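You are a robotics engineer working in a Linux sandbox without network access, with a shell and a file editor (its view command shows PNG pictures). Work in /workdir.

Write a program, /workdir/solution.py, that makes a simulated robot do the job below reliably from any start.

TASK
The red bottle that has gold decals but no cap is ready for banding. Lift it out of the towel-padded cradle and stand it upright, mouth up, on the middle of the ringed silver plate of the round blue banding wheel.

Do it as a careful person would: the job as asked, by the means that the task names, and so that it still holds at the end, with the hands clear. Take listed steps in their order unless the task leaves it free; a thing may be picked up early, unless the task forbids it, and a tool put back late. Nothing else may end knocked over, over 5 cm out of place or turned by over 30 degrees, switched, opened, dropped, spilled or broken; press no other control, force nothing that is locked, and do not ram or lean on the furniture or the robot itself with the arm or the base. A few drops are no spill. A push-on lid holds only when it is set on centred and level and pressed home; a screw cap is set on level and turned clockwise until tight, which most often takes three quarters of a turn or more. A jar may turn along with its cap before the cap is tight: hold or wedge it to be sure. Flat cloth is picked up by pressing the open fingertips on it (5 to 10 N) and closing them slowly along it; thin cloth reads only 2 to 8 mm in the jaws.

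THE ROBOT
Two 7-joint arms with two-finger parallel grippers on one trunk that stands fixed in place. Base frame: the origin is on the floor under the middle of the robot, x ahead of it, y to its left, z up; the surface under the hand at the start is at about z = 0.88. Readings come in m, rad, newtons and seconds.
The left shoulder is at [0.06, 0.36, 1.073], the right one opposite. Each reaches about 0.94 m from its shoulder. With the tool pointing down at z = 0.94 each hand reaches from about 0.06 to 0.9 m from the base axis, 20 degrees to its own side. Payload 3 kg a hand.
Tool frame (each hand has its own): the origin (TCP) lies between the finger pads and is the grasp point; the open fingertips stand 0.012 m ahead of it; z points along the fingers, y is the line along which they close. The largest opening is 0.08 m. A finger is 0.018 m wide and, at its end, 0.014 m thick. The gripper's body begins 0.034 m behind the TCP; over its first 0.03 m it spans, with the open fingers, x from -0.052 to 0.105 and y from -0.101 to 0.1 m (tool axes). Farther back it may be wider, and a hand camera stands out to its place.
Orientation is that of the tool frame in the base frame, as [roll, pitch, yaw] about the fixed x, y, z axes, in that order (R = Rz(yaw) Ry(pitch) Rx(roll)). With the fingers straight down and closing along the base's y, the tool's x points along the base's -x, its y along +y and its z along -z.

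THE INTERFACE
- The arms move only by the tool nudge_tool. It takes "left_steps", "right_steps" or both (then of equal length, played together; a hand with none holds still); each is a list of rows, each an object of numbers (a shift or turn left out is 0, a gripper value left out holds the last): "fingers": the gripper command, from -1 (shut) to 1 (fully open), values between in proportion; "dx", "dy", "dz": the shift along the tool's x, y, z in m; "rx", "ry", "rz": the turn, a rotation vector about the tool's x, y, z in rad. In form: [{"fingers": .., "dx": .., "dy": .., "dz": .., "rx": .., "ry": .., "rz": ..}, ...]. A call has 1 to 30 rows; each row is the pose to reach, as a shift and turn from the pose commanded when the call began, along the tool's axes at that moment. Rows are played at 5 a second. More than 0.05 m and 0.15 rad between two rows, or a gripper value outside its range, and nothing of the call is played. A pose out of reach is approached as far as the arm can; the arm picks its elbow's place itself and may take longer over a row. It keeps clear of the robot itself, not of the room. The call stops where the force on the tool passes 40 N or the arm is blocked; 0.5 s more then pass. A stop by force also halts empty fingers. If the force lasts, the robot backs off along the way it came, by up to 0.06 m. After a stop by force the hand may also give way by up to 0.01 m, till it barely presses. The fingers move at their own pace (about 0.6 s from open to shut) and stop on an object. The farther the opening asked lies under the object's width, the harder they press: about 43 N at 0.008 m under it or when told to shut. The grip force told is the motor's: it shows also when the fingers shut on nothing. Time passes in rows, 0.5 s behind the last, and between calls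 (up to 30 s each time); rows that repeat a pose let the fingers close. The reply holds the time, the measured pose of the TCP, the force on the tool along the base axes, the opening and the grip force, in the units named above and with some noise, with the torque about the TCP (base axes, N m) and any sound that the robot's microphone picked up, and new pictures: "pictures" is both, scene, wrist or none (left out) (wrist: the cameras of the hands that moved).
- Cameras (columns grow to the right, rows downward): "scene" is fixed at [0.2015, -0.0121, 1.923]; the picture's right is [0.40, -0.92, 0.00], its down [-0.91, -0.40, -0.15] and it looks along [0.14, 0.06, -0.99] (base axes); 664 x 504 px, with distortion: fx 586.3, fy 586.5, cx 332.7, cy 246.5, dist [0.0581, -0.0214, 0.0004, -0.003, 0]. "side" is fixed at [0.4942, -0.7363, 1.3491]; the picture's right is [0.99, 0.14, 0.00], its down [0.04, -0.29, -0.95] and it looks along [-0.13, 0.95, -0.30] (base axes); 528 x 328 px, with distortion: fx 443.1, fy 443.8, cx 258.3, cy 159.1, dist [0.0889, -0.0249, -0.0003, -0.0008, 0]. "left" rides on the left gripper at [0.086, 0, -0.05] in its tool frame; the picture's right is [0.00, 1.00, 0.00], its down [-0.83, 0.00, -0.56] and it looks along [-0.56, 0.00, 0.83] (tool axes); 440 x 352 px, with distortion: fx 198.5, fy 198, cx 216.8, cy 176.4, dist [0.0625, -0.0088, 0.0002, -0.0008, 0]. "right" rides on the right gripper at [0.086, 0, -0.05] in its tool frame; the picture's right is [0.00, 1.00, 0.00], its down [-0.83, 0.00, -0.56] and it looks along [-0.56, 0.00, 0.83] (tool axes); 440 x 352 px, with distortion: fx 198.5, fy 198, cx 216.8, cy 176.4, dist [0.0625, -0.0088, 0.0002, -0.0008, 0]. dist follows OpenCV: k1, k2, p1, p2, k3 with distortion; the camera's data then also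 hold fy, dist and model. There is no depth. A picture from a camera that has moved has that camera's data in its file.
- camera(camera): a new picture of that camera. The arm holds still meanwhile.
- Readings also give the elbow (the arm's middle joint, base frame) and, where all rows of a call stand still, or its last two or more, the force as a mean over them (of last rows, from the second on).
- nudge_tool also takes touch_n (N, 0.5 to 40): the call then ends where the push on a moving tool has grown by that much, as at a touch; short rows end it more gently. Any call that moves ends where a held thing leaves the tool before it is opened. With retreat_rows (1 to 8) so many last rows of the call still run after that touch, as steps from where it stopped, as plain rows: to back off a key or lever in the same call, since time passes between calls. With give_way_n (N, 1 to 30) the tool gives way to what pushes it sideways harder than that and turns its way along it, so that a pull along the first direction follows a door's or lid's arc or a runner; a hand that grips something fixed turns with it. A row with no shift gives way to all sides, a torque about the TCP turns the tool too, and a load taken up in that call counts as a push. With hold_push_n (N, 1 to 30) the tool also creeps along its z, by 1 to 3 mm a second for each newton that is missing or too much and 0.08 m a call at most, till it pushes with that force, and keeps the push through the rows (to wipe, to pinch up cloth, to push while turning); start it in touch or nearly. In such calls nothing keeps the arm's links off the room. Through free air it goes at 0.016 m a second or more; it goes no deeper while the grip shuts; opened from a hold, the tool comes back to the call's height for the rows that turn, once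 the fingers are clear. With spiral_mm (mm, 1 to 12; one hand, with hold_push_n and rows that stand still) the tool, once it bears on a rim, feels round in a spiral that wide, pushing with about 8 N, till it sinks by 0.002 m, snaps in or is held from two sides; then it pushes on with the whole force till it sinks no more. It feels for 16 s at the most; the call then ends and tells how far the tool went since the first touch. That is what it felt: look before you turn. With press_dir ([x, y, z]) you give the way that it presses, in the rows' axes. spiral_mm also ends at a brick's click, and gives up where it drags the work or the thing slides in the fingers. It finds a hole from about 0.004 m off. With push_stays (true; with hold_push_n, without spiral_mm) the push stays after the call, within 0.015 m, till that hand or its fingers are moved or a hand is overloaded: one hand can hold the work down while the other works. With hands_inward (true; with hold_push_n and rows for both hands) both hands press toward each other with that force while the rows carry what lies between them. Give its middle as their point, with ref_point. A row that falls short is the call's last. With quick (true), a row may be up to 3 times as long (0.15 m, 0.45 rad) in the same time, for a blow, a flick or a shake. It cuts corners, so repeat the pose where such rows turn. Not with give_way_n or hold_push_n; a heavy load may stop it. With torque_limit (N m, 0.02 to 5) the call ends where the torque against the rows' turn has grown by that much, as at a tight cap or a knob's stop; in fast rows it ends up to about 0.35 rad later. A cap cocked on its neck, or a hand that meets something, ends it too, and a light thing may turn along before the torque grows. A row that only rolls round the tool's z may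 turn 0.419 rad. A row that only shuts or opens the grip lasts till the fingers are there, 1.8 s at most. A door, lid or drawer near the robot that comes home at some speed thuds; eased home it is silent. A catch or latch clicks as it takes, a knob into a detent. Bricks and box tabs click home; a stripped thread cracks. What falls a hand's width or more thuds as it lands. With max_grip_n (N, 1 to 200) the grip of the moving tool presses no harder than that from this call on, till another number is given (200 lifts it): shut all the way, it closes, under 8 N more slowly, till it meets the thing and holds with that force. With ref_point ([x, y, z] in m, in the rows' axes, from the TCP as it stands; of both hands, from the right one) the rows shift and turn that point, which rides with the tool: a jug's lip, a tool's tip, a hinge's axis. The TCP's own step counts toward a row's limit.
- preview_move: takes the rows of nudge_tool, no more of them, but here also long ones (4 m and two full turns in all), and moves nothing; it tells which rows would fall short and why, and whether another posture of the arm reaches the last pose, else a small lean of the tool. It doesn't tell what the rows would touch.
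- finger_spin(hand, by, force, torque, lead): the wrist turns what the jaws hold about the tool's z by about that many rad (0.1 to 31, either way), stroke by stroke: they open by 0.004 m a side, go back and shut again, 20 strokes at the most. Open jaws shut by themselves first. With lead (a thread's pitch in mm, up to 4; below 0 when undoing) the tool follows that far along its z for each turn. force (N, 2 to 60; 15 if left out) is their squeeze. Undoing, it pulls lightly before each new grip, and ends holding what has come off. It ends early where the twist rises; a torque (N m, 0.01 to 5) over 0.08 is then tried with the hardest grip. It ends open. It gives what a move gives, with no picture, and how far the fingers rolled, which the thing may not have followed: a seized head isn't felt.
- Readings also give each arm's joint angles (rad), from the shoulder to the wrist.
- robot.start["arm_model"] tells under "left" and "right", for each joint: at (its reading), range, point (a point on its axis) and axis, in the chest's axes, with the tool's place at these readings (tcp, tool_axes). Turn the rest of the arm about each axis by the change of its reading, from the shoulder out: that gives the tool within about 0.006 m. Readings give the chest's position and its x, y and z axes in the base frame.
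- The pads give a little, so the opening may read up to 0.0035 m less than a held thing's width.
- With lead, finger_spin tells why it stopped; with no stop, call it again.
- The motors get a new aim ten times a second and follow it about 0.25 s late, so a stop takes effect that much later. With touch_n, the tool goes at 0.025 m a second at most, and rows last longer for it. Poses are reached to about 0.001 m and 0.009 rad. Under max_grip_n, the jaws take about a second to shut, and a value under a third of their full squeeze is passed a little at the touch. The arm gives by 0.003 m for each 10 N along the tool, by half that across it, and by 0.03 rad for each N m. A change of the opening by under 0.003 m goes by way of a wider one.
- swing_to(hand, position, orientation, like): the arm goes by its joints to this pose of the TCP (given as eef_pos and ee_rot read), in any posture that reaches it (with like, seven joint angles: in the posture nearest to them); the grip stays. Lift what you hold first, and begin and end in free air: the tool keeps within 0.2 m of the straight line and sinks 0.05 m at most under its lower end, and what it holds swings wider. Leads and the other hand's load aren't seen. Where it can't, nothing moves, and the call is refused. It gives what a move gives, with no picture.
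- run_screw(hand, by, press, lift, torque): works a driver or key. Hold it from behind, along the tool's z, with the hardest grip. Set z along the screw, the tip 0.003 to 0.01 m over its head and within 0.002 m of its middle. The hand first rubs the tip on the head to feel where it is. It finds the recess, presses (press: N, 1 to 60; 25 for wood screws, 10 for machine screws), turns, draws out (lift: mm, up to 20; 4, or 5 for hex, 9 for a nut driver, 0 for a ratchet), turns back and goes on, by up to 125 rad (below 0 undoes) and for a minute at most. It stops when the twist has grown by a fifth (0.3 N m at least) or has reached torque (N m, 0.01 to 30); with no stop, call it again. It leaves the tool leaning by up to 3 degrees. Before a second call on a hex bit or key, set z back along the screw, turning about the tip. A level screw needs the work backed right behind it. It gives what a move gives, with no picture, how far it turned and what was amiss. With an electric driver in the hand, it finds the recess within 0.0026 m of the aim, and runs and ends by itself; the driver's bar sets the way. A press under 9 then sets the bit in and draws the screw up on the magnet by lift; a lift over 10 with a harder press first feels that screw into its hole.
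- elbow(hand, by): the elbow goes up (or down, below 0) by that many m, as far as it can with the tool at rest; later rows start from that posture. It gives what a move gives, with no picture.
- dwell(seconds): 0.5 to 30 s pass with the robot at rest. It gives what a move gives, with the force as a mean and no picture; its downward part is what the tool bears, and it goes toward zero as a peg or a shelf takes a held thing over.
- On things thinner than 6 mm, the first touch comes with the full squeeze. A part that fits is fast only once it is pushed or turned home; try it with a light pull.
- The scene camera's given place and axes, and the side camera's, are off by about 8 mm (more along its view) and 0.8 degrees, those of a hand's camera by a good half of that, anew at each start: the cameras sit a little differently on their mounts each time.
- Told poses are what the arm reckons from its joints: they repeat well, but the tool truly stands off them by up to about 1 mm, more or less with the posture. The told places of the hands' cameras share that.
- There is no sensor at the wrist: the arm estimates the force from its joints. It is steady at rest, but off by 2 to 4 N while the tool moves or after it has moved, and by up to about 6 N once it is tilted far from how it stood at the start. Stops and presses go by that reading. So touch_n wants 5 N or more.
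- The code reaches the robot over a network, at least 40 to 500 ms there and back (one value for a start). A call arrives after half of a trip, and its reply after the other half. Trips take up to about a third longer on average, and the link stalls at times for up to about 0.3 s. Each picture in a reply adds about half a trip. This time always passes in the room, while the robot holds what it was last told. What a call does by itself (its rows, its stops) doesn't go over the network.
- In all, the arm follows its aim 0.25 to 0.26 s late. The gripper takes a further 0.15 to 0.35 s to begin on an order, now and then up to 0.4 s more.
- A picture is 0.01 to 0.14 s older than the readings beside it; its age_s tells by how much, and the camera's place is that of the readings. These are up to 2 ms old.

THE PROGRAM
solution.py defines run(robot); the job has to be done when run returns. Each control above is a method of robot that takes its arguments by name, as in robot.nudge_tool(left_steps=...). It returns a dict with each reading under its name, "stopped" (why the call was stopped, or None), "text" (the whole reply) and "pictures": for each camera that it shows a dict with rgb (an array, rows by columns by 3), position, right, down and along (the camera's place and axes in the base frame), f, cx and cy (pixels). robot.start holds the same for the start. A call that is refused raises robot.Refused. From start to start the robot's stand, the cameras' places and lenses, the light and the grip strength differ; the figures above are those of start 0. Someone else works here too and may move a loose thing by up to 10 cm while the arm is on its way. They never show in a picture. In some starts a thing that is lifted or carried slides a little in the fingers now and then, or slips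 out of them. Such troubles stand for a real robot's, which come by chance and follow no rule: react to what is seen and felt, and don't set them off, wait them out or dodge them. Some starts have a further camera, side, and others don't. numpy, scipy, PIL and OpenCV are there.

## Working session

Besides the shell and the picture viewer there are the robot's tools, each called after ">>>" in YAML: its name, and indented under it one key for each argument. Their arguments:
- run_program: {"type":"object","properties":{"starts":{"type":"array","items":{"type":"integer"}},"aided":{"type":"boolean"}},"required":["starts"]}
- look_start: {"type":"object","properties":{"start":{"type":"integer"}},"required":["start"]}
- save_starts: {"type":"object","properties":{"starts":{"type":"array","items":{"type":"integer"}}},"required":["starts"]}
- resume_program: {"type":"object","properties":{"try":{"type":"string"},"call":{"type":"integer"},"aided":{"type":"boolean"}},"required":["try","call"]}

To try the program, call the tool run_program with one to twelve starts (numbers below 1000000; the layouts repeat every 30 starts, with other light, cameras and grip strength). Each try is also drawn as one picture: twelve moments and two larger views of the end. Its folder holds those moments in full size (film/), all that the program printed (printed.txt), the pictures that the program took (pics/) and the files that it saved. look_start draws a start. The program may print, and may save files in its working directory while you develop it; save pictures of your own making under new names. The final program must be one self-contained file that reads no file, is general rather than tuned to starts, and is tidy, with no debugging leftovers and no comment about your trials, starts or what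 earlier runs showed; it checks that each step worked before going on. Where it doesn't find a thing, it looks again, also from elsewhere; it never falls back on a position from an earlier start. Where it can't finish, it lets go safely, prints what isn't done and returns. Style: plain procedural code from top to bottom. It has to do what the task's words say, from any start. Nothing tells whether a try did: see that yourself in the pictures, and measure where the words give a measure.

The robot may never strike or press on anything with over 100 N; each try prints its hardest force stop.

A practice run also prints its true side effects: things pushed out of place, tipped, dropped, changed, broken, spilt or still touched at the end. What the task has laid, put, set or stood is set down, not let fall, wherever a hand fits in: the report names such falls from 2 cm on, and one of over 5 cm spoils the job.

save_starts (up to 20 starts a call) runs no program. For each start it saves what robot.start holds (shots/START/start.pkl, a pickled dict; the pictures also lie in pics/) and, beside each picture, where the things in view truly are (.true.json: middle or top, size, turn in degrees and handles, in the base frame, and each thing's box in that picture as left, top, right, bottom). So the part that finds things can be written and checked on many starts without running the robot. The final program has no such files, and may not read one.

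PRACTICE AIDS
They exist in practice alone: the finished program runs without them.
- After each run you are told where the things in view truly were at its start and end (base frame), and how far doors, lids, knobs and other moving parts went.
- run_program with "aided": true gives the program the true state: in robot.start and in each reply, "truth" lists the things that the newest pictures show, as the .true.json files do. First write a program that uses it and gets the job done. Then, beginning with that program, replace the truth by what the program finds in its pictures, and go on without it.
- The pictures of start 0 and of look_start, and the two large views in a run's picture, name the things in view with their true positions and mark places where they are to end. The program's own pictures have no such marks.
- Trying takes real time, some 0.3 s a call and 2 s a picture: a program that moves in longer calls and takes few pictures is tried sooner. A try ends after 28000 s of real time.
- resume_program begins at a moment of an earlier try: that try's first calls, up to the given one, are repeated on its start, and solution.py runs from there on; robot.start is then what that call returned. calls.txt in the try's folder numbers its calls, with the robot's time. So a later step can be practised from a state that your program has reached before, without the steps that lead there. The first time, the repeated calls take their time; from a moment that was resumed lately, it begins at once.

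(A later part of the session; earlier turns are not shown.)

View /workdir/runs/015_start103/film.png

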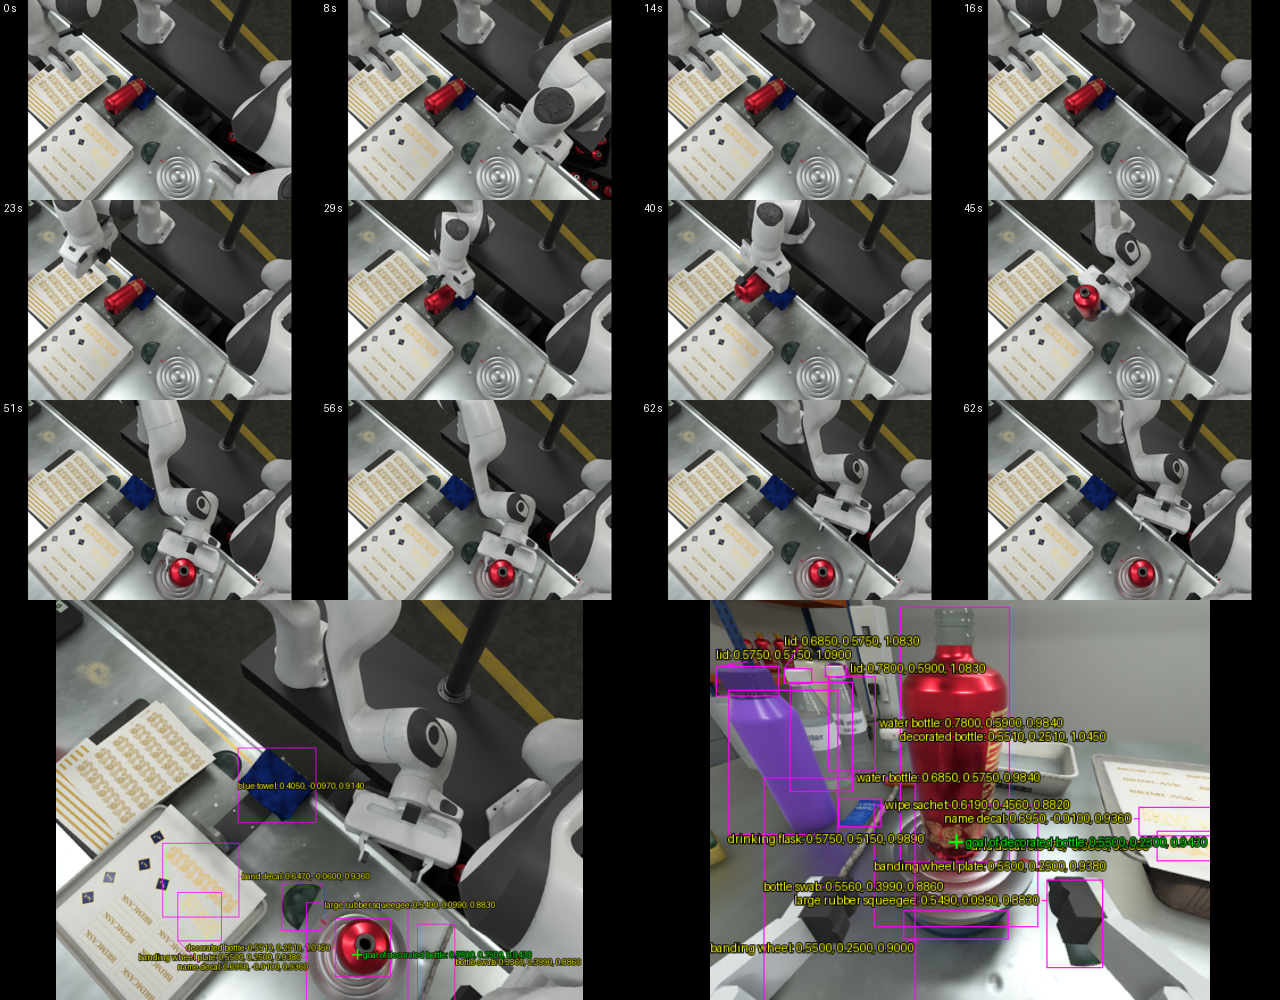

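>>> run_program:
  starts: [120,123,126,129,150,153,4216,73541,318777,905432]

```text
start 120: the program ran to its end; ended at 69 s after 45 calls; force stops 0; side effects: none; picture: runs/016_start120/film.png
truly, at the start (base frame, m): decorated bottle middle [0.376, -0.107, 0.97], turned -65.0 degrees; banding wheel top [0.45, 0.25, 0.943], turned -90.0 degrees; lid middle [0.475, 0.515, 1.09], turned -90.0 degrees; band decal middle [0.547, -0.06, 0.936], its own corners [[0.527, 0.028, 0.937], [0.531, -0.148, 0.937], [0.567, -0.147, 0.937], [0.563, 0.028, 0.937]], 100% lying open; seal decal middle [0.602, -0.105, 0.936], its own corners [[0.59, -0.084, 0.937], [0.581, -0.117, 0.937], [0.614, -0.126, 0.936], [0.623, -0.093, 0.936]], 100% lying open; white tray liner middle [0.628, -0.078, 0.937], its own corners [[0.484, 0.057, 0.945], [0.484, -0.213, 0.946], [0.773, -0.213, 0.936], [0.773, 0.057, 0.936]], 100% lying open; name decal middle [0.595, -0.01, 0.936], its own corners [[0.576, -0.054, 0.936], [0.608, -0.056, 0.937], [0.614, 0.034, 0.936], [0.582, 0.036, 0.936]], 100% lying open; seal decal middle [0.6, -0.16, 0.936], its own corners [[0.58, -0.146, 0.936], [0.586, -0.18, 0.936], [0.62, -0.174, 0.937], [0.614, -0.14, 0.936]], 100% lying open; decal tray middle [0.641, -0.078, 0.938], turned -90.0 degrees; seal decal middle [0.548, -0.184, 0.936], its own corners [[0.525, -0.178, 0.937], [0.542, -0.207, 0.936], [0.571, -0.19, 0.937], [0.554, -0.161, 0.936]], 100% lying open; lid middle [0.585, 0.575, 1.083], turned -90.0 degrees; grey tub middle [0.626, -0.034, 0.906], turned -90.0 degrees; seal decal middle [0.66, -0.189, 0.936], its own corners [[0.645, -0.17, 0.937], [0.641, -0.204, 0.936], [0.675, -0.208, 0.937], [0.679, -0.174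, 0.937]], 100% lying open; pink tub middle [0.59, -0.177, 0.906], turned -101.0 degrees; name decal sheet middle [0.702, -0.055, 0.937], its own corners [[0.631, 0.048, 0.937], [0.638, -0.162, 0.937], [0.773, -0.158, 0.937], [0.766, 0.052, 0.936]], 100% lying open; seal decal middle [0.71, -0.188, 0.936], its own corners [[0.691, -0.174, 0.937], [0.696, -0.207, 0.936], [0.729, -0.202, 0.937], [0.724, -0.169, 0.936]], 100% lying open
truly, at the end (base frame, m): decorated bottle middle [0.452, 0.25, 1.045], turned -10.0 degrees; banding wheel top [0.45, 0.25, 0.943], turned -91.0 degrees; banding wheel plate middle [0.45, 0.25, 0.938], turned to -0.7 degrees (shut 0.0, open 360.0); lid middle [0.475, 0.515, 1.09], turned -90.0 degrees; banding wheel middle [0.45, 0.25, 0.9], turned -90.0 degrees; large rubber squeegee middle [0.449, 0.099, 0.883], turned -76.0 degrees; lid middle [0.585, 0.575, 1.083], turned -90.0 degrees; drinking flask middle [0.475, 0.515, 0.989], turned -90.0 degrees; blue towel middle [0.305, -0.097, 0.914], its own corners [[0.353, -0.034, 0.905], [0.355, -0.162, 0.914], [0.352, -0.155, 0.923], [0.345, -0.025, 0.911]], 51% lying open; bottle swab middle [0.456, 0.399, 0.886], turned 15.0 degrees; lid middle [0.68, 0.59, 1.083], turned -50.0 degrees; water bottle middle [0.585, 0.575, 0.984], turned -90.0 degrees; wipe sachet middle [0.519, 0.456, 0.882]; band decal middle [0.547, -0.06, 0.936], its own corners [[0.527, 0.028, 0.937], [0.531, -0.148, 0.937], [0.567, -0.147, 0.937], [0.563, 0.028, 0.937]], 100% lying open; name decal middle [0.595, -0.01, 0.936], its own corners [[0.576, -0.054, 0.936], [0.608, -0.056, 0.937], [0.614, 0.034, 0.936], [0.582, 0.036, 0.936]], 100% lying open; water bottle middle [0.68, 0.59, 0.984], turned -50.0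 degrees
truly, parts that move: banding wheel plate turns from 0 (shut) to 360 (open) degrees: -0 at the start, -0.7 to -0 on the way, -0.7 at the end
Done: the bottle stands upright on the middle of the banding wheel.

start 123: the program ran to its end; ended at 65 s after 45 calls; force stops 0; side effects: none; picture: runs/016_start123/film.png
truly, at the start (base frame, m): decorated bottle middle [0.376, -0.107, 0.97], turned -65.0 degrees; banding wheel top [0.45, 0.25, 0.943], turned -90.0 degrees; lid middle [0.475, 0.515, 1.09], turned -90.0 degrees; banding wheel plate middle [0.45, 0.25, 0.938], turned to -0.0 degrees (shut 0.0, open 360.0); lid middle [0.585, 0.575, 1.083], turned -90.0 degrees; drinking flask middle [0.475, 0.515, 0.989], turned -90.0 degrees; seal decal middle [0.66, -0.189, 0.936], its own corners [[0.645, -0.17, 0.937], [0.641, -0.204, 0.936], [0.675, -0.208, 0.937], [0.679, -0.174, 0.937]], 100% lying open; banding wheel middle [0.45, 0.25, 0.9], turned -90.0 degrees; seal decal middle [0.6, -0.16, 0.936], its own corners [[0.58, -0.146, 0.936], [0.586, -0.18, 0.936], [0.62, -0.174, 0.937], [0.614, -0.14, 0.936]], 100% lying open; seal decal middle [0.71, -0.188, 0.936], its own corners [[0.691, -0.174, 0.937], [0.696, -0.207, 0.936], [0.729, -0.202, 0.937], [0.724, -0.169, 0.936]], 100% lying open; seal decal middle [0.548, -0.184, 0.936], its own corners [[0.525, -0.178, 0.937], [0.542, -0.207, 0.936], [0.571, -0.19, 0.937], [0.554, -0.161, 0.936]], 100% lying open; bottle swab middle [0.456, 0.399, 0.886], turned 15.0 degrees; seal decal middle [0.602, -0.105, 0.936], its own corners [[0.59, -0.084, 0.937], [0.581, -0.117, 0.937], [0.614, -0.126, 0.936], [0.623, -0.093, 0.936]], 100% lying open; pink tub middle [0.59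, -0.177, 0.906], turned -101.0 degrees; white tray liner middle [0.628, -0.078, 0.937], its own corners [[0.484, 0.057, 0.945], [0.484, -0.213, 0.946], [0.773, -0.213, 0.936], [0.773, 0.057, 0.936]], 100% lying open; decal tray middle [0.641, -0.078, 0.938], turned -90.0 degrees
truly, at the end (base frame, m): decorated bottle middle [0.45, 0.251, 1.045], turned -12.0 degrees; banding wheel top [0.45, 0.25, 0.943], turned -91.0 degrees; banding wheel plate middle [0.45, 0.25, 0.938], turned to -0.9 degrees (shut 0.0, open 360.0); lid middle [0.475, 0.515, 1.09], turned -90.0 degrees; banding wheel middle [0.45, 0.25, 0.9], turned -90.0 degrees; large rubber squeegee middle [0.449, 0.099, 0.883], turned -76.0 degrees; lid middle [0.585, 0.575, 1.083], turned -90.0 degrees; drinking flask middle [0.475, 0.515, 0.989], turned -90.0 degrees; blue towel middle [0.305, -0.097, 0.914], its own corners [[0.353, -0.034, 0.905], [0.355, -0.162, 0.914], [0.352, -0.155, 0.923], [0.345, -0.025, 0.911]], 51% lying open; bottle swab middle [0.456, 0.399, 0.886], turned 15.0 degrees; lid middle [0.68, 0.59, 1.083], turned -50.0 degrees; water bottle middle [0.585, 0.575, 0.984], turned -90.0 degrees; wipe sachet middle [0.519, 0.456, 0.882]; band decal middle [0.547, -0.06, 0.936], its own corners [[0.527, 0.028, 0.937], [0.531, -0.148, 0.937], [0.567, -0.147, 0.937], [0.563, 0.028, 0.937]], 100% lying open; name decal middle [0.595, -0.01, 0.936], its own corners [[0.576, -0.054, 0.936], [0.608, -0.056, 0.937], [0.614, 0.034, 0.936], [0.582, 0.036, 0.936]], 100% lying open; water bottle middle [0.68, 0.59, 0.984], turned -50.0 degrees
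truly, parts that move: banding wheel plate turns from 0 (shut) to 360 (open) degrees: -0 at the start, -1 to -0 on the way, -0.9 at the end
Done: the bottle stands upright on the middle of the banding wheel.

start 126: the program ran to its end; ended at 66 s after 46 calls; force stops 0; side effects: none; picture: runs/016_start126/film.png
truly, at the start (base frame, m): decorated bottle middle [0.376, -0.107, 0.97], turned -65.0 degrees; banding wheel top [0.45, 0.25, 0.943], turned -90.0 degrees; lid middle [0.475, 0.515, 1.09], turned -90.0 degrees; banding wheel plate middle [0.45, 0.25, 0.938], turned to -0.0 degrees (shut 0.0, open 360.0); band decal middle [0.547, -0.06, 0.936], its own corners [[0.527, 0.028, 0.937], [0.531, -0.148, 0.937], [0.567, -0.147, 0.937], [0.563, 0.028, 0.937]], 100% lying open; name decal middle [0.595, -0.01, 0.936], its own corners [[0.576, -0.054, 0.936], [0.608, -0.056, 0.937], [0.614, 0.034, 0.936], [0.582, 0.036, 0.936]], 100% lying open; seal decal middle [0.602, -0.105, 0.936], its own corners [[0.59, -0.084, 0.937], [0.581, -0.117, 0.937], [0.614, -0.126, 0.936], [0.623, -0.093, 0.936]], 100% lying open; seal decal middle [0.548, -0.184, 0.936], its own corners [[0.525, -0.178, 0.937], [0.542, -0.207, 0.936], [0.571, -0.19, 0.937], [0.554, -0.161, 0.936]], 100% lying open; drinking flask middle [0.475, 0.515, 0.989], turned -90.0 degrees; white tray liner middle [0.628, -0.078, 0.937], its own corners [[0.484, 0.057, 0.945], [0.484, -0.213, 0.946], [0.773, -0.213, 0.936], [0.773, 0.057, 0.936]], 100% lying open; seal decal middle [0.6, -0.16, 0.936], its own corners [[0.58, -0.146, 0.936], [0.586, -0.18, 0.936], [0.62, -0.174, 0.937], [0.614, -0.14, 0.936]], 100% lying open; lid middle [0.585, 0.575, 1.083], turned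 -90.0 degrees; decal tray middle [0.641, -0.078, 0.938], turned -90.0 degrees; banding wheel middle [0.45, 0.25, 0.9], turned -90.0 degrees; grey tub middle [0.626, -0.034, 0.906], turned -90.0 degrees; pink tub middle [0.59, -0.177, 0.906], turned -101.0 degrees
truly, at the end (base frame, m): decorated bottle middle [0.448, 0.251, 1.045], turned -7.0 degrees; banding wheel top [0.45, 0.25, 0.943], turned -84.0 degrees; banding wheel plate middle [0.45, 0.25, 0.938], turned to 5.6 degrees (shut 0.0, open 360.0); lid middle [0.475, 0.515, 1.09], turned -90.0 degrees; banding wheel middle [0.45, 0.25, 0.9], turned -90.0 degrees; large rubber squeegee middle [0.449, 0.099, 0.883], turned -76.0 degrees; lid middle [0.585, 0.575, 1.083], turned -90.0 degrees; drinking flask middle [0.475, 0.515, 0.989], turned -90.0 degrees; blue towel middle [0.305, -0.097, 0.914], its own corners [[0.353, -0.034, 0.905], [0.355, -0.162, 0.914], [0.352, -0.155, 0.923], [0.345, -0.025, 0.911]], 51% lying open; bottle swab middle [0.456, 0.399, 0.886], turned 15.0 degrees; lid middle [0.68, 0.59, 1.083], turned -50.0 degrees; water bottle middle [0.585, 0.575, 0.984], turned -90.0 degrees; band decal middle [0.547, -0.06, 0.936], its own corners [[0.527, 0.028, 0.937], [0.531, -0.148, 0.937], [0.567, -0.147, 0.937], [0.563, 0.028, 0.937]], 100% lying open; wipe sachet middle [0.519, 0.456, 0.882]; name decal middle [0.595, -0.01, 0.936], its own corners [[0.576, -0.054, 0.936], [0.608, -0.056, 0.937], [0.614, 0.034, 0.936], [0.582, 0.036, 0.936]], 100% lying open; water bottle middle [0.68, 0.59, 0.984], turned -50.0 degrees
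truly, parts that move: banding wheel plate turns from 0 (shut) to 360 (open) degrees: -0 at the start, -0.2 to 5.6 on the way, 5.6 at the end
Done: the bottle stands upright on the middle of the banding wheel.

start 129: the program ran to its end; ended at 67 s after 47 calls; force stops 0; side effects: none; picture: runs/016_start129/film.png
truly, at the start (base frame, m): decorated bottle middle [0.376, -0.107, 0.97], turned -65.0 degrees; banding wheel top [0.45, 0.25, 0.943], turned -90.0 degrees; seal decal middle [0.548, -0.184, 0.936], its own corners [[0.525, -0.178, 0.937], [0.542, -0.207, 0.936], [0.571, -0.19, 0.937], [0.554, -0.161, 0.936]], 100% lying open; seal decal middle [0.6, -0.16, 0.936], its own corners [[0.58, -0.146, 0.936], [0.586, -0.18, 0.936], [0.62, -0.174, 0.937], [0.614, -0.14, 0.936]], 100% lying open; lid middle [0.475, 0.515, 1.09], turned -90.0 degrees; seal decal middle [0.602, -0.105, 0.936], its own corners [[0.59, -0.085, 0.937], [0.581, -0.117, 0.937], [0.614, -0.126, 0.936], [0.623, -0.093, 0.936]], 100% lying open; seal decal middle [0.66, -0.189, 0.936], its own corners [[0.645, -0.17, 0.937], [0.641, -0.204, 0.936], [0.675, -0.208, 0.937], [0.679, -0.174, 0.937]], 100% lying open; pink tub middle [0.59, -0.178, 0.906], turned -101.0 degrees; white tray liner middle [0.628, -0.078, 0.937], its own corners [[0.484, 0.057, 0.945], [0.484, -0.213, 0.946], [0.773, -0.213, 0.936], [0.773, 0.057, 0.936]], 100% lying open; band decal middle [0.547, -0.06, 0.936], its own corners [[0.527, 0.027, 0.937], [0.531, -0.149, 0.937], [0.567, -0.148, 0.937], [0.563, 0.028, 0.937]], 100% lying open; decal tray middle [0.641, -0.078, 0.938], turned -90.0 degrees; seal decal middle [0.71, -0.188, 0.936], its own corners [[0.691, -0.174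, 0.937], [0.696, -0.208, 0.936], [0.729, -0.202, 0.937], [0.724, -0.169, 0.936]], 100% lying open; banding wheel plate middle [0.45, 0.25, 0.938], turned to -0.0 degrees (shut 0.0, open 360.0); name decal middle [0.595, -0.01, 0.936], its own corners [[0.576, -0.054, 0.936], [0.608, -0.056, 0.937], [0.614, 0.034, 0.936], [0.582, 0.036, 0.936]], 100% lying open; name decal sheet middle [0.702, -0.055, 0.937], its own corners [[0.631, 0.047, 0.937], [0.638, -0.162, 0.937], [0.773, -0.158, 0.937], [0.766, 0.052, 0.936]], 100% lying open; stripe decal sheet middle [0.575, -0.358, 0.922], its own corners [[0.489, -0.25, 0.922], [0.501, -0.475, 0.922], [0.661, -0.466, 0.922], [0.649, -0.242, 0.922]], 100% lying open
truly, at the end (base frame, m): decorated bottle middle [0.449, 0.253, 1.045], turned -13.0 degrees; banding wheel top [0.45, 0.25, 0.943], turned -90.0 degrees; banding wheel plate middle [0.45, 0.25, 0.938], turned to -0.0 degrees (shut 0.0, open 360.0); lid middle [0.475, 0.515, 1.09], turned -90.0 degrees; banding wheel middle [0.45, 0.25, 0.9], turned -90.0 degrees; large rubber squeegee middle [0.449, 0.099, 0.883], turned -76.0 degrees; lid middle [0.585, 0.575, 1.083], turned -90.0 degrees; drinking flask middle [0.475, 0.515, 0.989], turned -90.0 degrees; bottle swab middle [0.456, 0.399, 0.886], turned 15.0 degrees; blue towel middle [0.305, -0.097, 0.914], its own corners [[0.353, -0.034, 0.905], [0.355, -0.162, 0.914], [0.352, -0.155, 0.923], [0.345, -0.025, 0.911]], 51% lying open; lid middle [0.68, 0.59, 1.083], turned -50.0 degrees; water bottle middle [0.585, 0.575, 0.984], turned -90.0 degrees; wipe sachet middle [0.519, 0.456, 0.882]; band decal middle [0.547, -0.06, 0.936], its own corners [[0.527, 0.027, 0.937], [0.531, -0.149, 0.937], [0.567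, -0.148, 0.937], [0.563, 0.028, 0.937]], 100% lying open; name decal middle [0.595, -0.01, 0.936], its own corners [[0.576, -0.054, 0.936], [0.608, -0.056, 0.937], [0.614, 0.034, 0.936], [0.582, 0.036, 0.936]], 100% lying open; water bottle middle [0.68, 0.59, 0.984], turned -50.0 degrees
truly, parts that move: banding wheel plate turns from 0 (shut) to 360 (open) degrees: -0 at the start, -0.2 to 0.8 on the way, -0 at the end
Done: the bottle stands upright on the middle of the banding wheel.

start 150: the program ran to its end; ended at 68 s after 47 calls; force stops 0; side effects: none; picture: runs/016_start150/film.png
truly, at the start (base frame, m): decorated bottle middle [0.376, -0.107, 0.97], turned -65.0 degrees; banding wheel top [0.45, 0.25, 0.943], turned -90.0 degrees; lid middle [0.475, 0.515, 1.09], turned -90.0 degrees; lid middle [0.585, 0.575, 1.083], turned -90.0 degrees; drinking flask middle [0.475, 0.515, 0.989], turned -90.0 degrees; lid middle [0.68, 0.59, 1.083], turned -50.0 degrees; band decal middle [0.547, -0.06, 0.936], its own corners [[0.527, 0.027, 0.937], [0.531, -0.149, 0.937], [0.567, -0.148, 0.937], [0.563, 0.028, 0.937]], 100% lying open; water bottle middle [0.585, 0.575, 0.984], turned -90.0 degrees; seal decal middle [0.602, -0.105, 0.936], its own corners [[0.59, -0.085, 0.937], [0.581, -0.117, 0.937], [0.614, -0.126, 0.936], [0.623, -0.093, 0.936]], 100% lying open; banding wheel plate middle [0.45, 0.25, 0.938], turned to -0.0 degrees (shut 0.0, open 360.0); name decal middle [0.595, -0.01, 0.936], its own corners [[0.576, -0.054, 0.936], [0.608, -0.056, 0.937], [0.614, 0.034, 0.936], [0.582, 0.036, 0.936]], 100% lying open; white tray liner middle [0.628, -0.078, 0.937], its own corners [[0.484, 0.057, 0.945],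 [0.484, -0.213, 0.946], [0.773, -0.213, 0.936], [0.773, 0.057, 0.936]], 100% lying open; bottle swab middle [0.456, 0.399, 0.886], turned 15.0 degrees; seal decal middle [0.6, -0.16, 0.936], its own corners [[0.58, -0.146, 0.936], [0.586, -0.18, 0.936], [0.62, -0.174, 0.937], [0.614, -0.14, 0.936]], 100% lying open; decal tray middle [0.641, -0.078, 0.938], turned -90.0 degrees; seal decal middle [0.548, -0.184, 0.936], its own corners [[0.525, -0.178, 0.937], [0.542, -0.207, 0.936], [0.571, -0.19, 0.937], [0.554, -0.161, 0.936]], 100% lying open
truly, at the end (base frame, m): decorated bottle middle [0.451, 0.25, 1.045], turned -20.0 degrees; banding wheel top [0.45, 0.25, 0.943], turned -90.0 degrees; banding wheel plate middle [0.45, 0.25, 0.938], turned to -0.3 degrees (shut 0.0, open 360.0); lid middle [0.475, 0.515, 1.09], turned -90.0 degrees; banding wheel middle [0.45, 0.25, 0.9], turned -90.0 degrees; large rubber squeegee middle [0.449, 0.099, 0.883], turned -76.0 degrees; lid middle [0.585, 0.575, 1.083], turned -90.0 degrees; drinking flask middle [0.475, 0.515, 0.989], turned -90.0 degrees; blue towel middle [0.305, -0.097, 0.914], its own corners [[0.353, -0.034, 0.905], [0.355, -0.162, 0.914], [0.352, -0.155, 0.923], [0.345, -0.025, 0.911]], 51% lying open; bottle swab middle [0.456, 0.399, 0.886], turned 15.0 degrees; lid middle [0.68, 0.59, 1.083], turned -50.0 degrees; water bottle middle [0.585, 0.575, 0.984], turned -90.0 degrees; wipe sachet middle [0.519, 0.456, 0.882]; band decal middle [0.547, -0.06, 0.936], its own corners [[0.527, 0.027, 0.937], [0.531, -0.149, 0.937], [0.567, -0.148, 0.937], [0.563, 0.028, 0.937]], 100% lying open; name decal middle [0.595, -0.01, 0.936], its own corners [[0.576, -0.054, 0.936], [0.608, -0.056, 0.937], [0.614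, 0.034, 0.936], [0.582, 0.036, 0.936]], 100% lying open; water bottle middle [0.68, 0.59, 0.984], turned -50.0 degrees
truly, parts that move: banding wheel plate turns from 0 (shut) to 360 (open) degrees: -0 at the start, -0.3 to -0 on the way, -0.3 at the end
Done: the bottle stands upright on the middle of the banding wheel.

start 153: the program ran to its end; ended at 64 s after 46 calls; force stops 0; side effects: none; picture: runs/016_start153/film.png
truly, at the start (base frame, m): decorated bottle middle [0.376, -0.107, 0.97], turned -65.0 degrees; banding wheel top [0.45, 0.25, 0.943], turned -90.0 degrees; lid middle [0.475, 0.515, 1.09], turned -90.0 degrees; seal decal middle [0.548, -0.184, 0.936], its own corners [[0.525, -0.178, 0.937], [0.542, -0.207, 0.936], [0.571, -0.19, 0.937], [0.554, -0.161, 0.936]], 100% lying open; seal decal middle [0.6, -0.16, 0.936], its own corners [[0.58, -0.146, 0.936], [0.586, -0.18, 0.936], [0.62, -0.174, 0.937], [0.614, -0.14, 0.936]], 100% lying open; seal decal middle [0.602, -0.105, 0.936], its own corners [[0.59, -0.085, 0.937], [0.581, -0.117, 0.937], [0.614, -0.126, 0.936], [0.623, -0.093, 0.936]], 100% lying open; seal decal middle [0.66, -0.189, 0.936], its own corners [[0.645, -0.17, 0.937], [0.641, -0.204, 0.936], [0.675, -0.208, 0.937], [0.679, -0.174, 0.937]], 100% lying open; pink tub middle [0.59, -0.178, 0.906], turned -101.0 degrees; white tray liner middle [0.628, -0.078, 0.937], its own corners [[0.484, 0.057, 0.945], [0.484, -0.213, 0.946], [0.773, -0.213, 0.936], [0.773, 0.057, 0.936]], 100% lying open; band decal middle [0.547, -0.06, 0.936], its own corners [[0.527, 0.027, 0.937], [0.531, -0.149, 0.937], [0.567, -0.148, 0.937], [0.563, 0.028, 0.937]], 100% lying open; decal tray middle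 [0.641, -0.078, 0.938], turned -90.0 degrees; seal decal middle [0.71, -0.188, 0.936], its own corners [[0.691, -0.174, 0.937], [0.696, -0.208, 0.936], [0.729, -0.202, 0.937], [0.724, -0.169, 0.936]], 100% lying open; name decal middle [0.595, -0.01, 0.936], its own corners [[0.576, -0.054, 0.936], [0.608, -0.056, 0.937], [0.614, 0.034, 0.936], [0.582, 0.036, 0.936]], 100% lying open; lid middle [0.585, 0.575, 1.083], turned -90.0 degrees; name decal sheet middle [0.702, -0.055, 0.937], its own corners [[0.631, 0.047, 0.937], [0.638, -0.162, 0.937], [0.773, -0.158, 0.937], [0.766, 0.052, 0.936]], 100% lying open; grey tub middle [0.626, -0.034, 0.906], turned -90.0 degrees
truly, at the end (base frame, m): decorated bottle middle [0.451, 0.252, 1.045], turned -10.0 degrees; banding wheel top [0.45, 0.25, 0.943], turned -90.0 degrees; banding wheel plate middle [0.45, 0.25, 0.938], turned to -0.3 degrees (shut 0.0, open 360.0); lid middle [0.475, 0.515, 1.09], turned -90.0 degrees; banding wheel middle [0.45, 0.25, 0.9], turned -90.0 degrees; large rubber squeegee middle [0.449, 0.099, 0.883], turned -76.0 degrees; lid middle [0.585, 0.575, 1.083], turned -90.0 degrees; drinking flask middle [0.475, 0.515, 0.989], turned -90.0 degrees; bottle swab middle [0.456, 0.399, 0.886], turned 15.0 degrees; blue towel middle [0.305, -0.097, 0.914], its own corners [[0.353, -0.034, 0.905], [0.355, -0.162, 0.914], [0.352, -0.155, 0.923], [0.345, -0.025, 0.911]], 51% lying open; lid middle [0.68, 0.59, 1.083], turned -50.0 degrees; water bottle middle [0.585, 0.575, 0.984], turned -90.0 degrees; wipe sachet middle [0.519, 0.456, 0.882]; band decal middle [0.547, -0.06, 0.936], its own corners [[0.527, 0.027, 0.937], [0.531, -0.149, 0.937], [0.567, -0.148, 0.937], [0.563, 0.028, 0.937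]], 100% lying open; name decal middle [0.595, -0.01, 0.936], its own corners [[0.576, -0.054, 0.936], [0.608, -0.056, 0.937], [0.614, 0.034, 0.936], [0.582, 0.036, 0.936]], 100% lying open; water bottle middle [0.68, 0.59, 0.984], turned -50.0 degrees
truly, parts that move: banding wheel plate turns from 0 (shut) to 360 (open) degrees: -0 at the start, -0.3 to -0 on the way, -0.3 at the end
Done: the bottle stands upright on the middle of the banding wheel.

start 4216: the program ran to its end; ended at 63 s after 46 calls; force stops 0; side effects: none; picture: runs/016_start4216/film.png
truly, at the start (base frame, m): decorated bottle middle [0.426, -0.107, 0.97], turned -65.0 degrees; banding wheel top [0.5, 0.25, 0.943], turned -90.0 degrees; seal decal middle [0.65, -0.16, 0.936], its own corners [[0.63, -0.146, 0.936], [0.636, -0.18, 0.936], [0.67, -0.174, 0.937], [0.664, -0.14, 0.936]], 100% lying open; seal decal middle [0.598, -0.184, 0.936], its own corners [[0.575, -0.178, 0.937], [0.592, -0.207, 0.936], [0.621, -0.19, 0.937], [0.604, -0.161, 0.936]], 100% lying open; lid middle [0.525, 0.515, 1.09], turned -90.0 degrees; seal decal middle [0.652, -0.105, 0.936], its own corners [[0.64, -0.085, 0.937], [0.631, -0.118, 0.937], [0.664, -0.126, 0.936], [0.673, -0.093, 0.936]], 100% lying open; seal decal middle [0.71, -0.189, 0.936], its own corners [[0.695, -0.17, 0.937], [0.691, -0.204, 0.936], [0.725, -0.208, 0.937], [0.729, -0.174, 0.937]], 100% lying open; white tray liner middle [0.678, -0.078, 0.937], its own corners [[0.534, 0.057, 0.945], [0.534, -0.213, 0.946], [0.823, -0.213, 0.936], [0.823, 0.057, 0.936]], 100% lying open; decal tray middle [0.691, -0.078, 0.938], turned -90.0 degrees; pink tub middle [0.64, -0.178, 0.906], turned -101.0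 degrees; band decal middle [0.597, -0.06, 0.936], its own corners [[0.577, 0.027, 0.937], [0.581, -0.149, 0.937], [0.617, -0.148, 0.937], [0.613, 0.028, 0.937]], 100% lying open; seal decal middle [0.76, -0.188, 0.936], its own corners [[0.741, -0.174, 0.937], [0.746, -0.208, 0.936], [0.779, -0.202, 0.937], [0.774, -0.169, 0.936]], 100% lying open; name decal sheet middle [0.752, -0.055, 0.937], its own corners [[0.681, 0.047, 0.937], [0.688, -0.162, 0.937], [0.823, -0.158, 0.937], [0.816, 0.052, 0.936]], 100% lying open; name decal middle [0.645, -0.01, 0.936], its own corners [[0.626, -0.054, 0.936], [0.658, -0.056, 0.937], [0.664, 0.034, 0.936], [0.632, 0.036, 0.936]], 100% lying open; grey tub middle [0.676, -0.034, 0.906], turned -90.0 degrees; banding wheel plate middle [0.5, 0.25, 0.938], turned to -0.0 degrees (shut 0.0, open 360.0)
truly, at the end (base frame, m): decorated bottle middle [0.5, 0.251, 1.045], turned -11.0 degrees; banding wheel top [0.5, 0.25, 0.943], turned -91.0 degrees; banding wheel plate middle [0.5, 0.25, 0.938], turned to -1.0 degrees (shut 0.0, open 360.0); lid middle [0.525, 0.515, 1.09], turned -90.0 degrees; banding wheel middle [0.5, 0.25, 0.9], turned -90.0 degrees; large rubber squeegee middle [0.499, 0.099, 0.883], turned -76.0 degrees; lid middle [0.635, 0.575, 1.083], turned -90.0 degrees; drinking flask middle [0.525, 0.515, 0.989], turned -90.0 degrees; blue towel middle [0.355, -0.097, 0.914], its own corners [[0.403, -0.034, 0.905], [0.405, -0.162, 0.914], [0.402, -0.155, 0.923], [0.395, -0.025, 0.911]], 51% lying open; bottle swab middle [0.506, 0.399, 0.886], turned 15.0 degrees; lid middle [0.73, 0.59, 1.083], turned -50.0 degrees; water bottle middle [0.635, 0.575, 0.984], turned -90.0 degrees; band decal middle [0.597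, -0.06, 0.936], its own corners [[0.577, 0.027, 0.937], [0.581, -0.149, 0.937], [0.617, -0.148, 0.937], [0.613, 0.028, 0.937]], 100% lying open; wipe sachet middle [0.569, 0.456, 0.882]; name decal middle [0.645, -0.01, 0.936], its own corners [[0.626, -0.054, 0.936], [0.658, -0.056, 0.937], [0.664, 0.034, 0.936], [0.632, 0.036, 0.936]], 100% lying open; water bottle middle [0.73, 0.59, 0.984], turned -50.0 degrees
truly, parts that move: banding wheel plate turns from 0 (shut) to 360 (open) degrees: -0 at the start, -1 to -0 on the way, -1 at the end
Done: the bottle stands upright on the middle of the banding wheel.

start 73541: the program ran to its end; ended at 75 s after 45 calls; force stops 0; side effects: none; picture: runs/016_start73541/film.png
truly, at the start (base frame, m): decorated bottle middle [0.476, -0.107, 0.97], turned -65.0 degrees; banding wheel top [0.55, 0.25, 0.943], turned -90.0 degrees; banding wheel plate middle [0.55, 0.25, 0.938], turned to -0.0 degrees (shut 0.0, open 360.0); seal decal middle [0.648, -0.184, 0.936], its own corners [[0.625, -0.178, 0.937], [0.642, -0.207, 0.936], [0.671, -0.19, 0.937], [0.654, -0.161, 0.936]], 100% lying open; seal decal middle [0.7, -0.16, 0.936], its own corners [[0.68, -0.146, 0.936], [0.686, -0.18, 0.936], [0.72, -0.174, 0.937], [0.714, -0.14, 0.936]], 100% lying open; banding wheel middle [0.55, 0.25, 0.9], turned -90.0 degrees; seal decal middle [0.76, -0.189, 0.936], its own corners [[0.745, -0.17, 0.937], [0.741, -0.204, 0.936], [0.775, -0.208, 0.937], [0.779, -0.174, 0.937]], 100% lying open; pink tub middle [0.69, -0.178, 0.906], turned -101.0 degrees; seal decal middle [0.702, -0.105, 0.936], its own corners [[0.69, -0.085, 0.937], [0.681, -0.118, 0.937], [0.714, -0.126, 0.936], [0.723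, -0.093, 0.936]], 100% lying open; lid middle [0.575, 0.515, 1.09], turned -90.0 degrees; band decal sheet middle [0.565, -0.339, 0.923], its own corners [[0.449, -0.233, 0.922], [0.433, -0.422, 0.923], [0.682, -0.444, 0.923], [0.698, -0.255, 0.923]], 100% lying open; band decal middle [0.647, -0.06, 0.936], its own corners [[0.627, 0.027, 0.937], [0.631, -0.149, 0.937], [0.667, -0.148, 0.937], [0.663, 0.028, 0.937]], 100% lying open; band decal sheet middle [0.566, -0.346, 0.922], its own corners [[0.444, -0.248, 0.922], [0.438, -0.438, 0.923], [0.688, -0.444, 0.923], [0.693, -0.255, 0.923]], 100% lying open; black tray middle [0.608, -0.356, 0.917], turned -90.0 degrees; stripe decal sheet middle [0.675, -0.358, 0.922], its own corners [[0.589, -0.25, 0.922], [0.601, -0.475, 0.922], [0.761, -0.466, 0.922], [0.749, -0.242, 0.922]], 100% lying open; white tray liner middle [0.728, -0.078, 0.937], its own corners [[0.584, 0.057, 0.945], [0.584, -0.213, 0.946], [0.873, -0.213, 0.936], [0.873, 0.057, 0.936]], 100% lying open
truly, at the end (base frame, m): decorated bottle middle [0.549, 0.251, 1.045], turned -13.0 degrees; banding wheel top [0.55, 0.25, 0.943], turned -91.0 degrees; banding wheel plate middle [0.55, 0.25, 0.938], turned to -0.5 degrees (shut 0.0, open 360.0); lid middle [0.575, 0.515, 1.09], turned -90.0 degrees; banding wheel middle [0.55, 0.25, 0.9], turned -90.0 degrees; large rubber squeegee middle [0.549, 0.099, 0.883], turned -76.0 degrees; lid middle [0.685, 0.575, 1.083], turned -90.0 degrees; drinking flask middle [0.575, 0.515, 0.989], turned -90.0 degrees; blue towel middle [0.405, -0.097, 0.914], its own corners [[0.453, -0.034, 0.905], [0.455, -0.162, 0.914], [0.452, -0.155, 0.923], [0.445, -0.025, 0.911]], 51% lying open; bottle swab middle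 [0.556, 0.399, 0.886], turned 15.0 degrees; lid middle [0.78, 0.59, 1.083], turned -50.0 degrees; water bottle middle [0.685, 0.575, 0.984], turned -90.0 degrees; band decal middle [0.647, -0.06, 0.936], its own corners [[0.627, 0.027, 0.937], [0.631, -0.149, 0.937], [0.667, -0.148, 0.937], [0.663, 0.028, 0.937]], 100% lying open; wipe sachet middle [0.619, 0.456, 0.882]; name decal middle [0.695, -0.01, 0.936], its own corners [[0.676, -0.054, 0.936], [0.708, -0.056, 0.937], [0.714, 0.034, 0.936], [0.682, 0.036, 0.936]], 100% lying open; water bottle middle [0.78, 0.59, 0.984], turned -50.0 degrees
truly, parts that move: banding wheel plate turns from 0 (shut) to 360 (open) degrees: -0 at the start, -0.6 to -0 on the way, -0.5 at the end
Done: the bottle stands upright on the middle of the banding wheel.

start 318777: the program ran to its end; ended at 72 s after 46 calls; force stops 0; side effects: none; picture: runs/016_start318777/film.png
truly, at the start (base frame, m): decorated bottle middle [0.476, -0.107, 0.97], turned -65.0 degrees; banding wheel top [0.55, 0.25, 0.943], turned -90.0 degrees; banding wheel plate middle [0.55, 0.25, 0.938], turned to -0.0 degrees (shut 0.0, open 360.0); lid middle [0.575, 0.515, 1.09], turned -90.0 degrees; banding wheel middle [0.55, 0.25, 0.9], turned -90.0 degrees; blue towel middle [0.405, -0.097, 0.914], its own corners [[0.453, -0.034, 0.905], [0.455, -0.162, 0.914], [0.452, -0.155, 0.923], [0.445, -0.025, 0.911]], 51% lying open; band decal middle [0.647, -0.06, 0.936], its own corners [[0.627, 0.027, 0.937], [0.631, -0.149, 0.937], [0.667, -0.148, 0.937], [0.663, 0.028, 0.937]], 100% lying open; drinking flask middle [0.575, 0.515, 0.989], turned -90.0 degrees; seal decal middle [0.648, -0.184, 0.936], its own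 corners [[0.625, -0.178, 0.937], [0.642, -0.207, 0.936], [0.671, -0.19, 0.937], [0.654, -0.161, 0.936]], 100% lying open; large rubber squeegee middle [0.549, 0.099, 0.883], turned -76.0 degrees; seal decal middle [0.702, -0.105, 0.936], its own corners [[0.69, -0.085, 0.937], [0.681, -0.118, 0.937], [0.714, -0.126, 0.936], [0.723, -0.093, 0.936]], 100% lying open; name decal middle [0.695, -0.01, 0.936], its own corners [[0.676, -0.054, 0.936], [0.708, -0.056, 0.937], [0.714, 0.034, 0.936], [0.682, 0.036, 0.936]], 100% lying open; bottle swab middle [0.556, 0.399, 0.886], turned 15.0 degrees; seal decal middle [0.7, -0.16, 0.936], its own corners [[0.68, -0.146, 0.936], [0.686, -0.18, 0.936], [0.72, -0.174, 0.937], [0.714, -0.14, 0.936]], 100% lying open; small rubber squeegee middle [0.427, -0.227, 0.883], turned 180.0 degrees; white tray liner middle [0.728, -0.078, 0.937], its own corners [[0.584, 0.057, 0.945], [0.584, -0.213, 0.946], [0.873, -0.213, 0.936], [0.873, 0.057, 0.936]], 100% lying open
truly, at the end (base frame, m): decorated bottle middle [0.551, 0.25, 1.045], turned -21.0 degrees; banding wheel top [0.55, 0.25, 0.943], turned -91.0 degrees; banding wheel plate middle [0.55, 0.25, 0.938], turned to -0.6 degrees (shut 0.0, open 360.0); lid middle [0.575, 0.515, 1.09], turned -90.0 degrees; banding wheel middle [0.55, 0.25, 0.9], turned -90.0 degrees; large rubber squeegee middle [0.549, 0.099, 0.883], turned -76.0 degrees; lid middle [0.685, 0.575, 1.083], turned -90.0 degrees; drinking flask middle [0.575, 0.515, 0.989], turned -90.0 degrees; blue towel middle [0.405, -0.097, 0.914], its own corners [[0.453, -0.034, 0.905], [0.455, -0.162, 0.914], [0.452, -0.155, 0.923], [0.445, -0.025, 0.911]], 51% lying open; bottle swab middle [0.556, 0.399, 0.886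], turned 15.0 degrees; lid middle [0.78, 0.59, 1.083], turned -50.0 degrees; water bottle middle [0.685, 0.575, 0.984], turned -90.0 degrees; wipe sachet middle [0.619, 0.456, 0.882]; band decal middle [0.647, -0.06, 0.936], its own corners [[0.627, 0.027, 0.937], [0.631, -0.149, 0.937], [0.667, -0.148, 0.937], [0.663, 0.028, 0.937]], 100% lying open; name decal middle [0.695, -0.01, 0.936], its own corners [[0.676, -0.054, 0.936], [0.708, -0.056, 0.937], [0.714, 0.034, 0.936], [0.682, 0.036, 0.936]], 100% lying open; water bottle middle [0.78, 0.59, 0.984], turned -50.0 degrees
truly, parts that move: banding wheel plate turns from 0 (shut) to 360 (open) degrees: -0 at the start, -0.6 to -0 on the way, -0.6 at the end
Done: the bottle stands upright on the middle of the banding wheel.

start 905432: the program ran to its end; ended at 73 s after 46 calls; force stops 0; side effects: none; picture: runs/016_start905432/film.png
truly, at the start (base frame, m): decorated bottle middle [0.476, -0.107, 0.97], turned -65.0 degrees; banding wheel top [0.55, 0.25, 0.943], turned -90.0 degrees; lid middle [0.575, 0.515, 1.09], turned -90.0 degrees; banding wheel plate middle [0.55, 0.25, 0.938], turned to -0.0 degrees (shut 0.0, open 360.0); banding wheel middle [0.55, 0.25, 0.9], turned -90.0 degrees; blue towel middle [0.405, -0.097, 0.914], its own corners [[0.453, -0.033, 0.905], [0.455, -0.162, 0.914], [0.452, -0.154, 0.923], [0.445, -0.025, 0.911]], 51% lying open; drinking flask middle [0.575, 0.515, 0.989], turned -90.0 degrees; band decal middle [0.647, -0.06, 0.936], its own corners [[0.627, 0.028, 0.937], [0.631, -0.148, 0.937], [0.667, -0.147, 0.937], [0.663, 0.028, 0.937]], 100% lying open; seal decal middle [0.648, -0.184, 0.936], its own corners [[0.625, -0.178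, 0.937], [0.642, -0.207, 0.936], [0.671, -0.19, 0.937], [0.654, -0.161, 0.936]], 100% lying open; lid middle [0.685, 0.575, 1.083], turned -90.0 degrees; bottle swab middle [0.556, 0.399, 0.886], turned 15.0 degrees; large rubber squeegee middle [0.549, 0.099, 0.883], turned -76.0 degrees; seal decal middle [0.702, -0.105, 0.936], its own corners [[0.69, -0.084, 0.937], [0.681, -0.117, 0.937], [0.714, -0.126, 0.936], [0.723, -0.093, 0.936]], 100% lying open; name decal middle [0.695, -0.01, 0.936], its own corners [[0.676, -0.054, 0.936], [0.708, -0.056, 0.937], [0.714, 0.034, 0.936], [0.682, 0.036, 0.936]], 100% lying open; seal decal middle [0.7, -0.16, 0.936], its own corners [[0.68, -0.146, 0.936], [0.686, -0.18, 0.936], [0.72, -0.174, 0.937], [0.714, -0.14, 0.936]], 100% lying open; small rubber squeegee middle [0.427, -0.227, 0.883], turned -180.0 degrees
truly, at the end (base frame, m): decorated bottle middle [0.548, 0.25, 1.045], turned -10.0 degrees; banding wheel top [0.55, 0.25, 0.943], turned -90.0 degrees; banding wheel plate middle [0.55, 0.25, 0.938], turned to -0.4 degrees (shut 0.0, open 360.0); lid middle [0.575, 0.515, 1.09], turned -90.0 degrees; banding wheel middle [0.55, 0.25, 0.9], turned -90.0 degrees; large rubber squeegee middle [0.549, 0.099, 0.883], turned -76.0 degrees; lid middle [0.685, 0.575, 1.083], turned -90.0 degrees; drinking flask middle [0.575, 0.515, 0.989], turned -90.0 degrees; blue towel middle [0.405, -0.097, 0.914], its own corners [[0.453, -0.034, 0.905], [0.455, -0.162, 0.914], [0.452, -0.155, 0.923], [0.445, -0.025, 0.911]], 51% lying open; bottle swab middle [0.556, 0.399, 0.886], turned 15.0 degrees; lid middle [0.78, 0.59, 1.083], turned -50.0 degrees; water bottle middle [0.685, 0.575, 0.984], turned -90.0 degrees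; band decal middle [0.647, -0.06, 0.936], its own corners [[0.627, 0.028, 0.937], [0.631, -0.148, 0.937], [0.667, -0.147, 0.937], [0.663, 0.028, 0.937]], 100% lying open; wipe sachet middle [0.619, 0.456, 0.882]; name decal middle [0.695, -0.01, 0.936], its own corners [[0.676, -0.054, 0.936], [0.708, -0.056, 0.937], [0.714, 0.034, 0.936], [0.682, 0.036, 0.936]], 100% lying open; water bottle middle [0.78, 0.59, 0.984], turned -50.0 degrees
truly, parts that move: banding wheel plate turns from 0 (shut) to 360 (open) degrees: -0 at the start, -0.5 to -0 on the way, -0.4 at the end
Done: the bottle stands upright on the middle of the banding wheel.
```

```bash
cd /workdir && sed -n 330,430p solution.py
```

```text
    rim = np.array([roundness(edges, 0.001, r - 0.002, r + 0.002) - roundness(edges, 0.001, r + 0.006, r + 0.012)
                    for r in PLATE_R * sizes])
    rim[:, np.hypot(span[None], span[:, None]) > 0.012] = 0
    if rings.max() < 0.25 or rim.max() < 0.4:
        return None
    size, row, column = np.unravel_index(np.argmax(rim), rim.shape)
    origin = camera_pose(pic)[0]
    return origin + ([x + span[column], y + span[row], z] - origin) / sizes[size]


def triangulate(pics, points, z):
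    """The point, at about height z, that one camera saw at these places; corrects that camera's mount."""
    rows = [np.hstack([np.zeros((6, 3)), np.diag(1 / MOUNT_DOUBT)]), np.eye(9)[2:3] / 0.01]
    wanted = [np.zeros(6), [z / 0.01]]
    for pic, point in zip(pics, points):
        origin, axes = camera_pose(pic)
        local = (point - origin) @ axes
        weights = (frame_round(local) / [0.0015, 0.0015, 0.01]).T
        rows.append(weights @ np.hstack([axes.T, -np.eye(3), np.cross(np.eye(3), local)]))
        wanted.append(weights @ (point @ axes))
    rows, wanted = np.vstack(rows), np.concatenate(wanted)
    x = np.linalg.lstsq(rows, wanted, rcond=None)[0]
    if np.abs(rows @ x - wanted).max() > 4:
        raise RuntimeError("the views of the wheel do not agree")
    pics[0]["mount"] += x[3:]
    return x[:3]


def plate_stayed(pic, plate):
    """Whether the plate, even if half hidden, still lies where it did in the picture kept with it."""
    x, y, z = plate["middle"]
    span, wide = np.linspace(-0.1, 0.1, 101), np.linspace(-0.22, 0.22, 221)
    before = level_edges(plate["pic"], x + span, y + span, z) * (np.hypot(span[None], span[:, None]) < PLATE_R + 0.004)
    score = fftconvolve(level_edges(pic, x + wide, y + wide, z), before[::-1, ::-1].conj(), mode="valid").real
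    centre = len(score) // 2
    in_place = score[centre - 1:centre + 2, centre - 1:centre + 2].max()
    return in_place > max(0.85 * score.max(), 0.12 * np.sum(np.abs(before) ** 2))


# ---------------------------------------------------------------- moving and looking

def command(rig, name, **arguments):
    """Call the robot and keep its readings; gives why the call was stopped, or None."""
    reply = getattr(rig["robot"], name)(**arguments)
    rig["now"].update(reply)
    return reply["stopped"]


def picture(rig, camera):
    command(rig, "camera", camera=camera)
    return prepared(rig["now"]["pictures"][camera], rig["mounts"][camera])


def tool_pose(rig, hand):
    axes = Rotation.from_euler("xyz", rig["now"][hand + "_ee_rot"]).as_matrix()
    return np.array(rig["now"][hand + "_eef_pos"]), axes


def tool_down(heading):
    return frame(-UP, [np.cos(heading), np.sin(heading), 0])


def tool_level(bearing):
    return frame([np.cos(bearing), np.sin(bearing), 0], UP)


def middle_heading(rig, hand, position):
    """The heading of a downward tool at which the wrist is in the middle of its range."""
    arm = rig["robot"].start["arm_model"][hand]
    outward = position - np.array(arm["point"][1]) - rig["now"]["chest position"]
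    sense = -np.sign(np.dot(arm["axis"][6], arm["tool_axes"][2]))
    return np.arctan2(outward[1], outward[0]) + np.pi + sense * np.mean(arm["range"][6])


def attitude(rig, hand, position, axes):
    """The tool's heading, counted as the wrist can turn to it, and its lean away from straight down."""
    lean = turn_onto(axes.T @ -UP, UP)
    down = axes @ turn(-lean)
    middle = middle_heading(rig, hand, position)
    return np.r_[middle + (np.arctan2(down[1, 0], down[0, 0]) - middle + np.pi) % (2 * np.pi) - np.pi, lean]


def row_to(rig, hand, position, axes):
    here, here_axes = tool_pose(rig, hand)
    change = np.r_[(position - here) @ here_axes, Rotation.from_matrix(here_axes.T @ axes).as_rotvec()]
    return dict(zip(("dx", "dy", "dz", "rx", "ry", "rz"), change.tolist()))


def move(rig, hand, position, axes=None, step=0.035, swing=0.12, **options):
    """Go along a straight line, `step` m and `swing` rad a row at most; gives why it stopped, or None."""
    here, here_axes = tool_pose(rig, hand)
    first = attitude(rig, hand, here, here_axes)
    last = first if axes is None else attitude(rig, hand, position, axes)
    turning = abs(last[0] - first[0]) + np.linalg.norm(last[1:] - first[1:])
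    count = int(max(np.linalg.norm(position - here) / step, turning / swing)) + 1
    way = list(zip(np.linspace(here, position, count + 1), np.linspace(first, last, count + 1)))[1:]
    # The rows of one call have to stay within half a turn, so a long way takes further calls.
    rows = [row_to(rig, hand, at, tool_down(turned[0]) @ turn(turned[1:])) for at, turned in way[:20]]
    stopped = command(rig, "nudge_tool", **{hand + "_steps": rows}, **options)
    if stopped or count == len(rows) or np.linalg.norm(tool_pose(rig, hand)[0] - way[len(rows) - 1][0]) > step:
        return stopped
```

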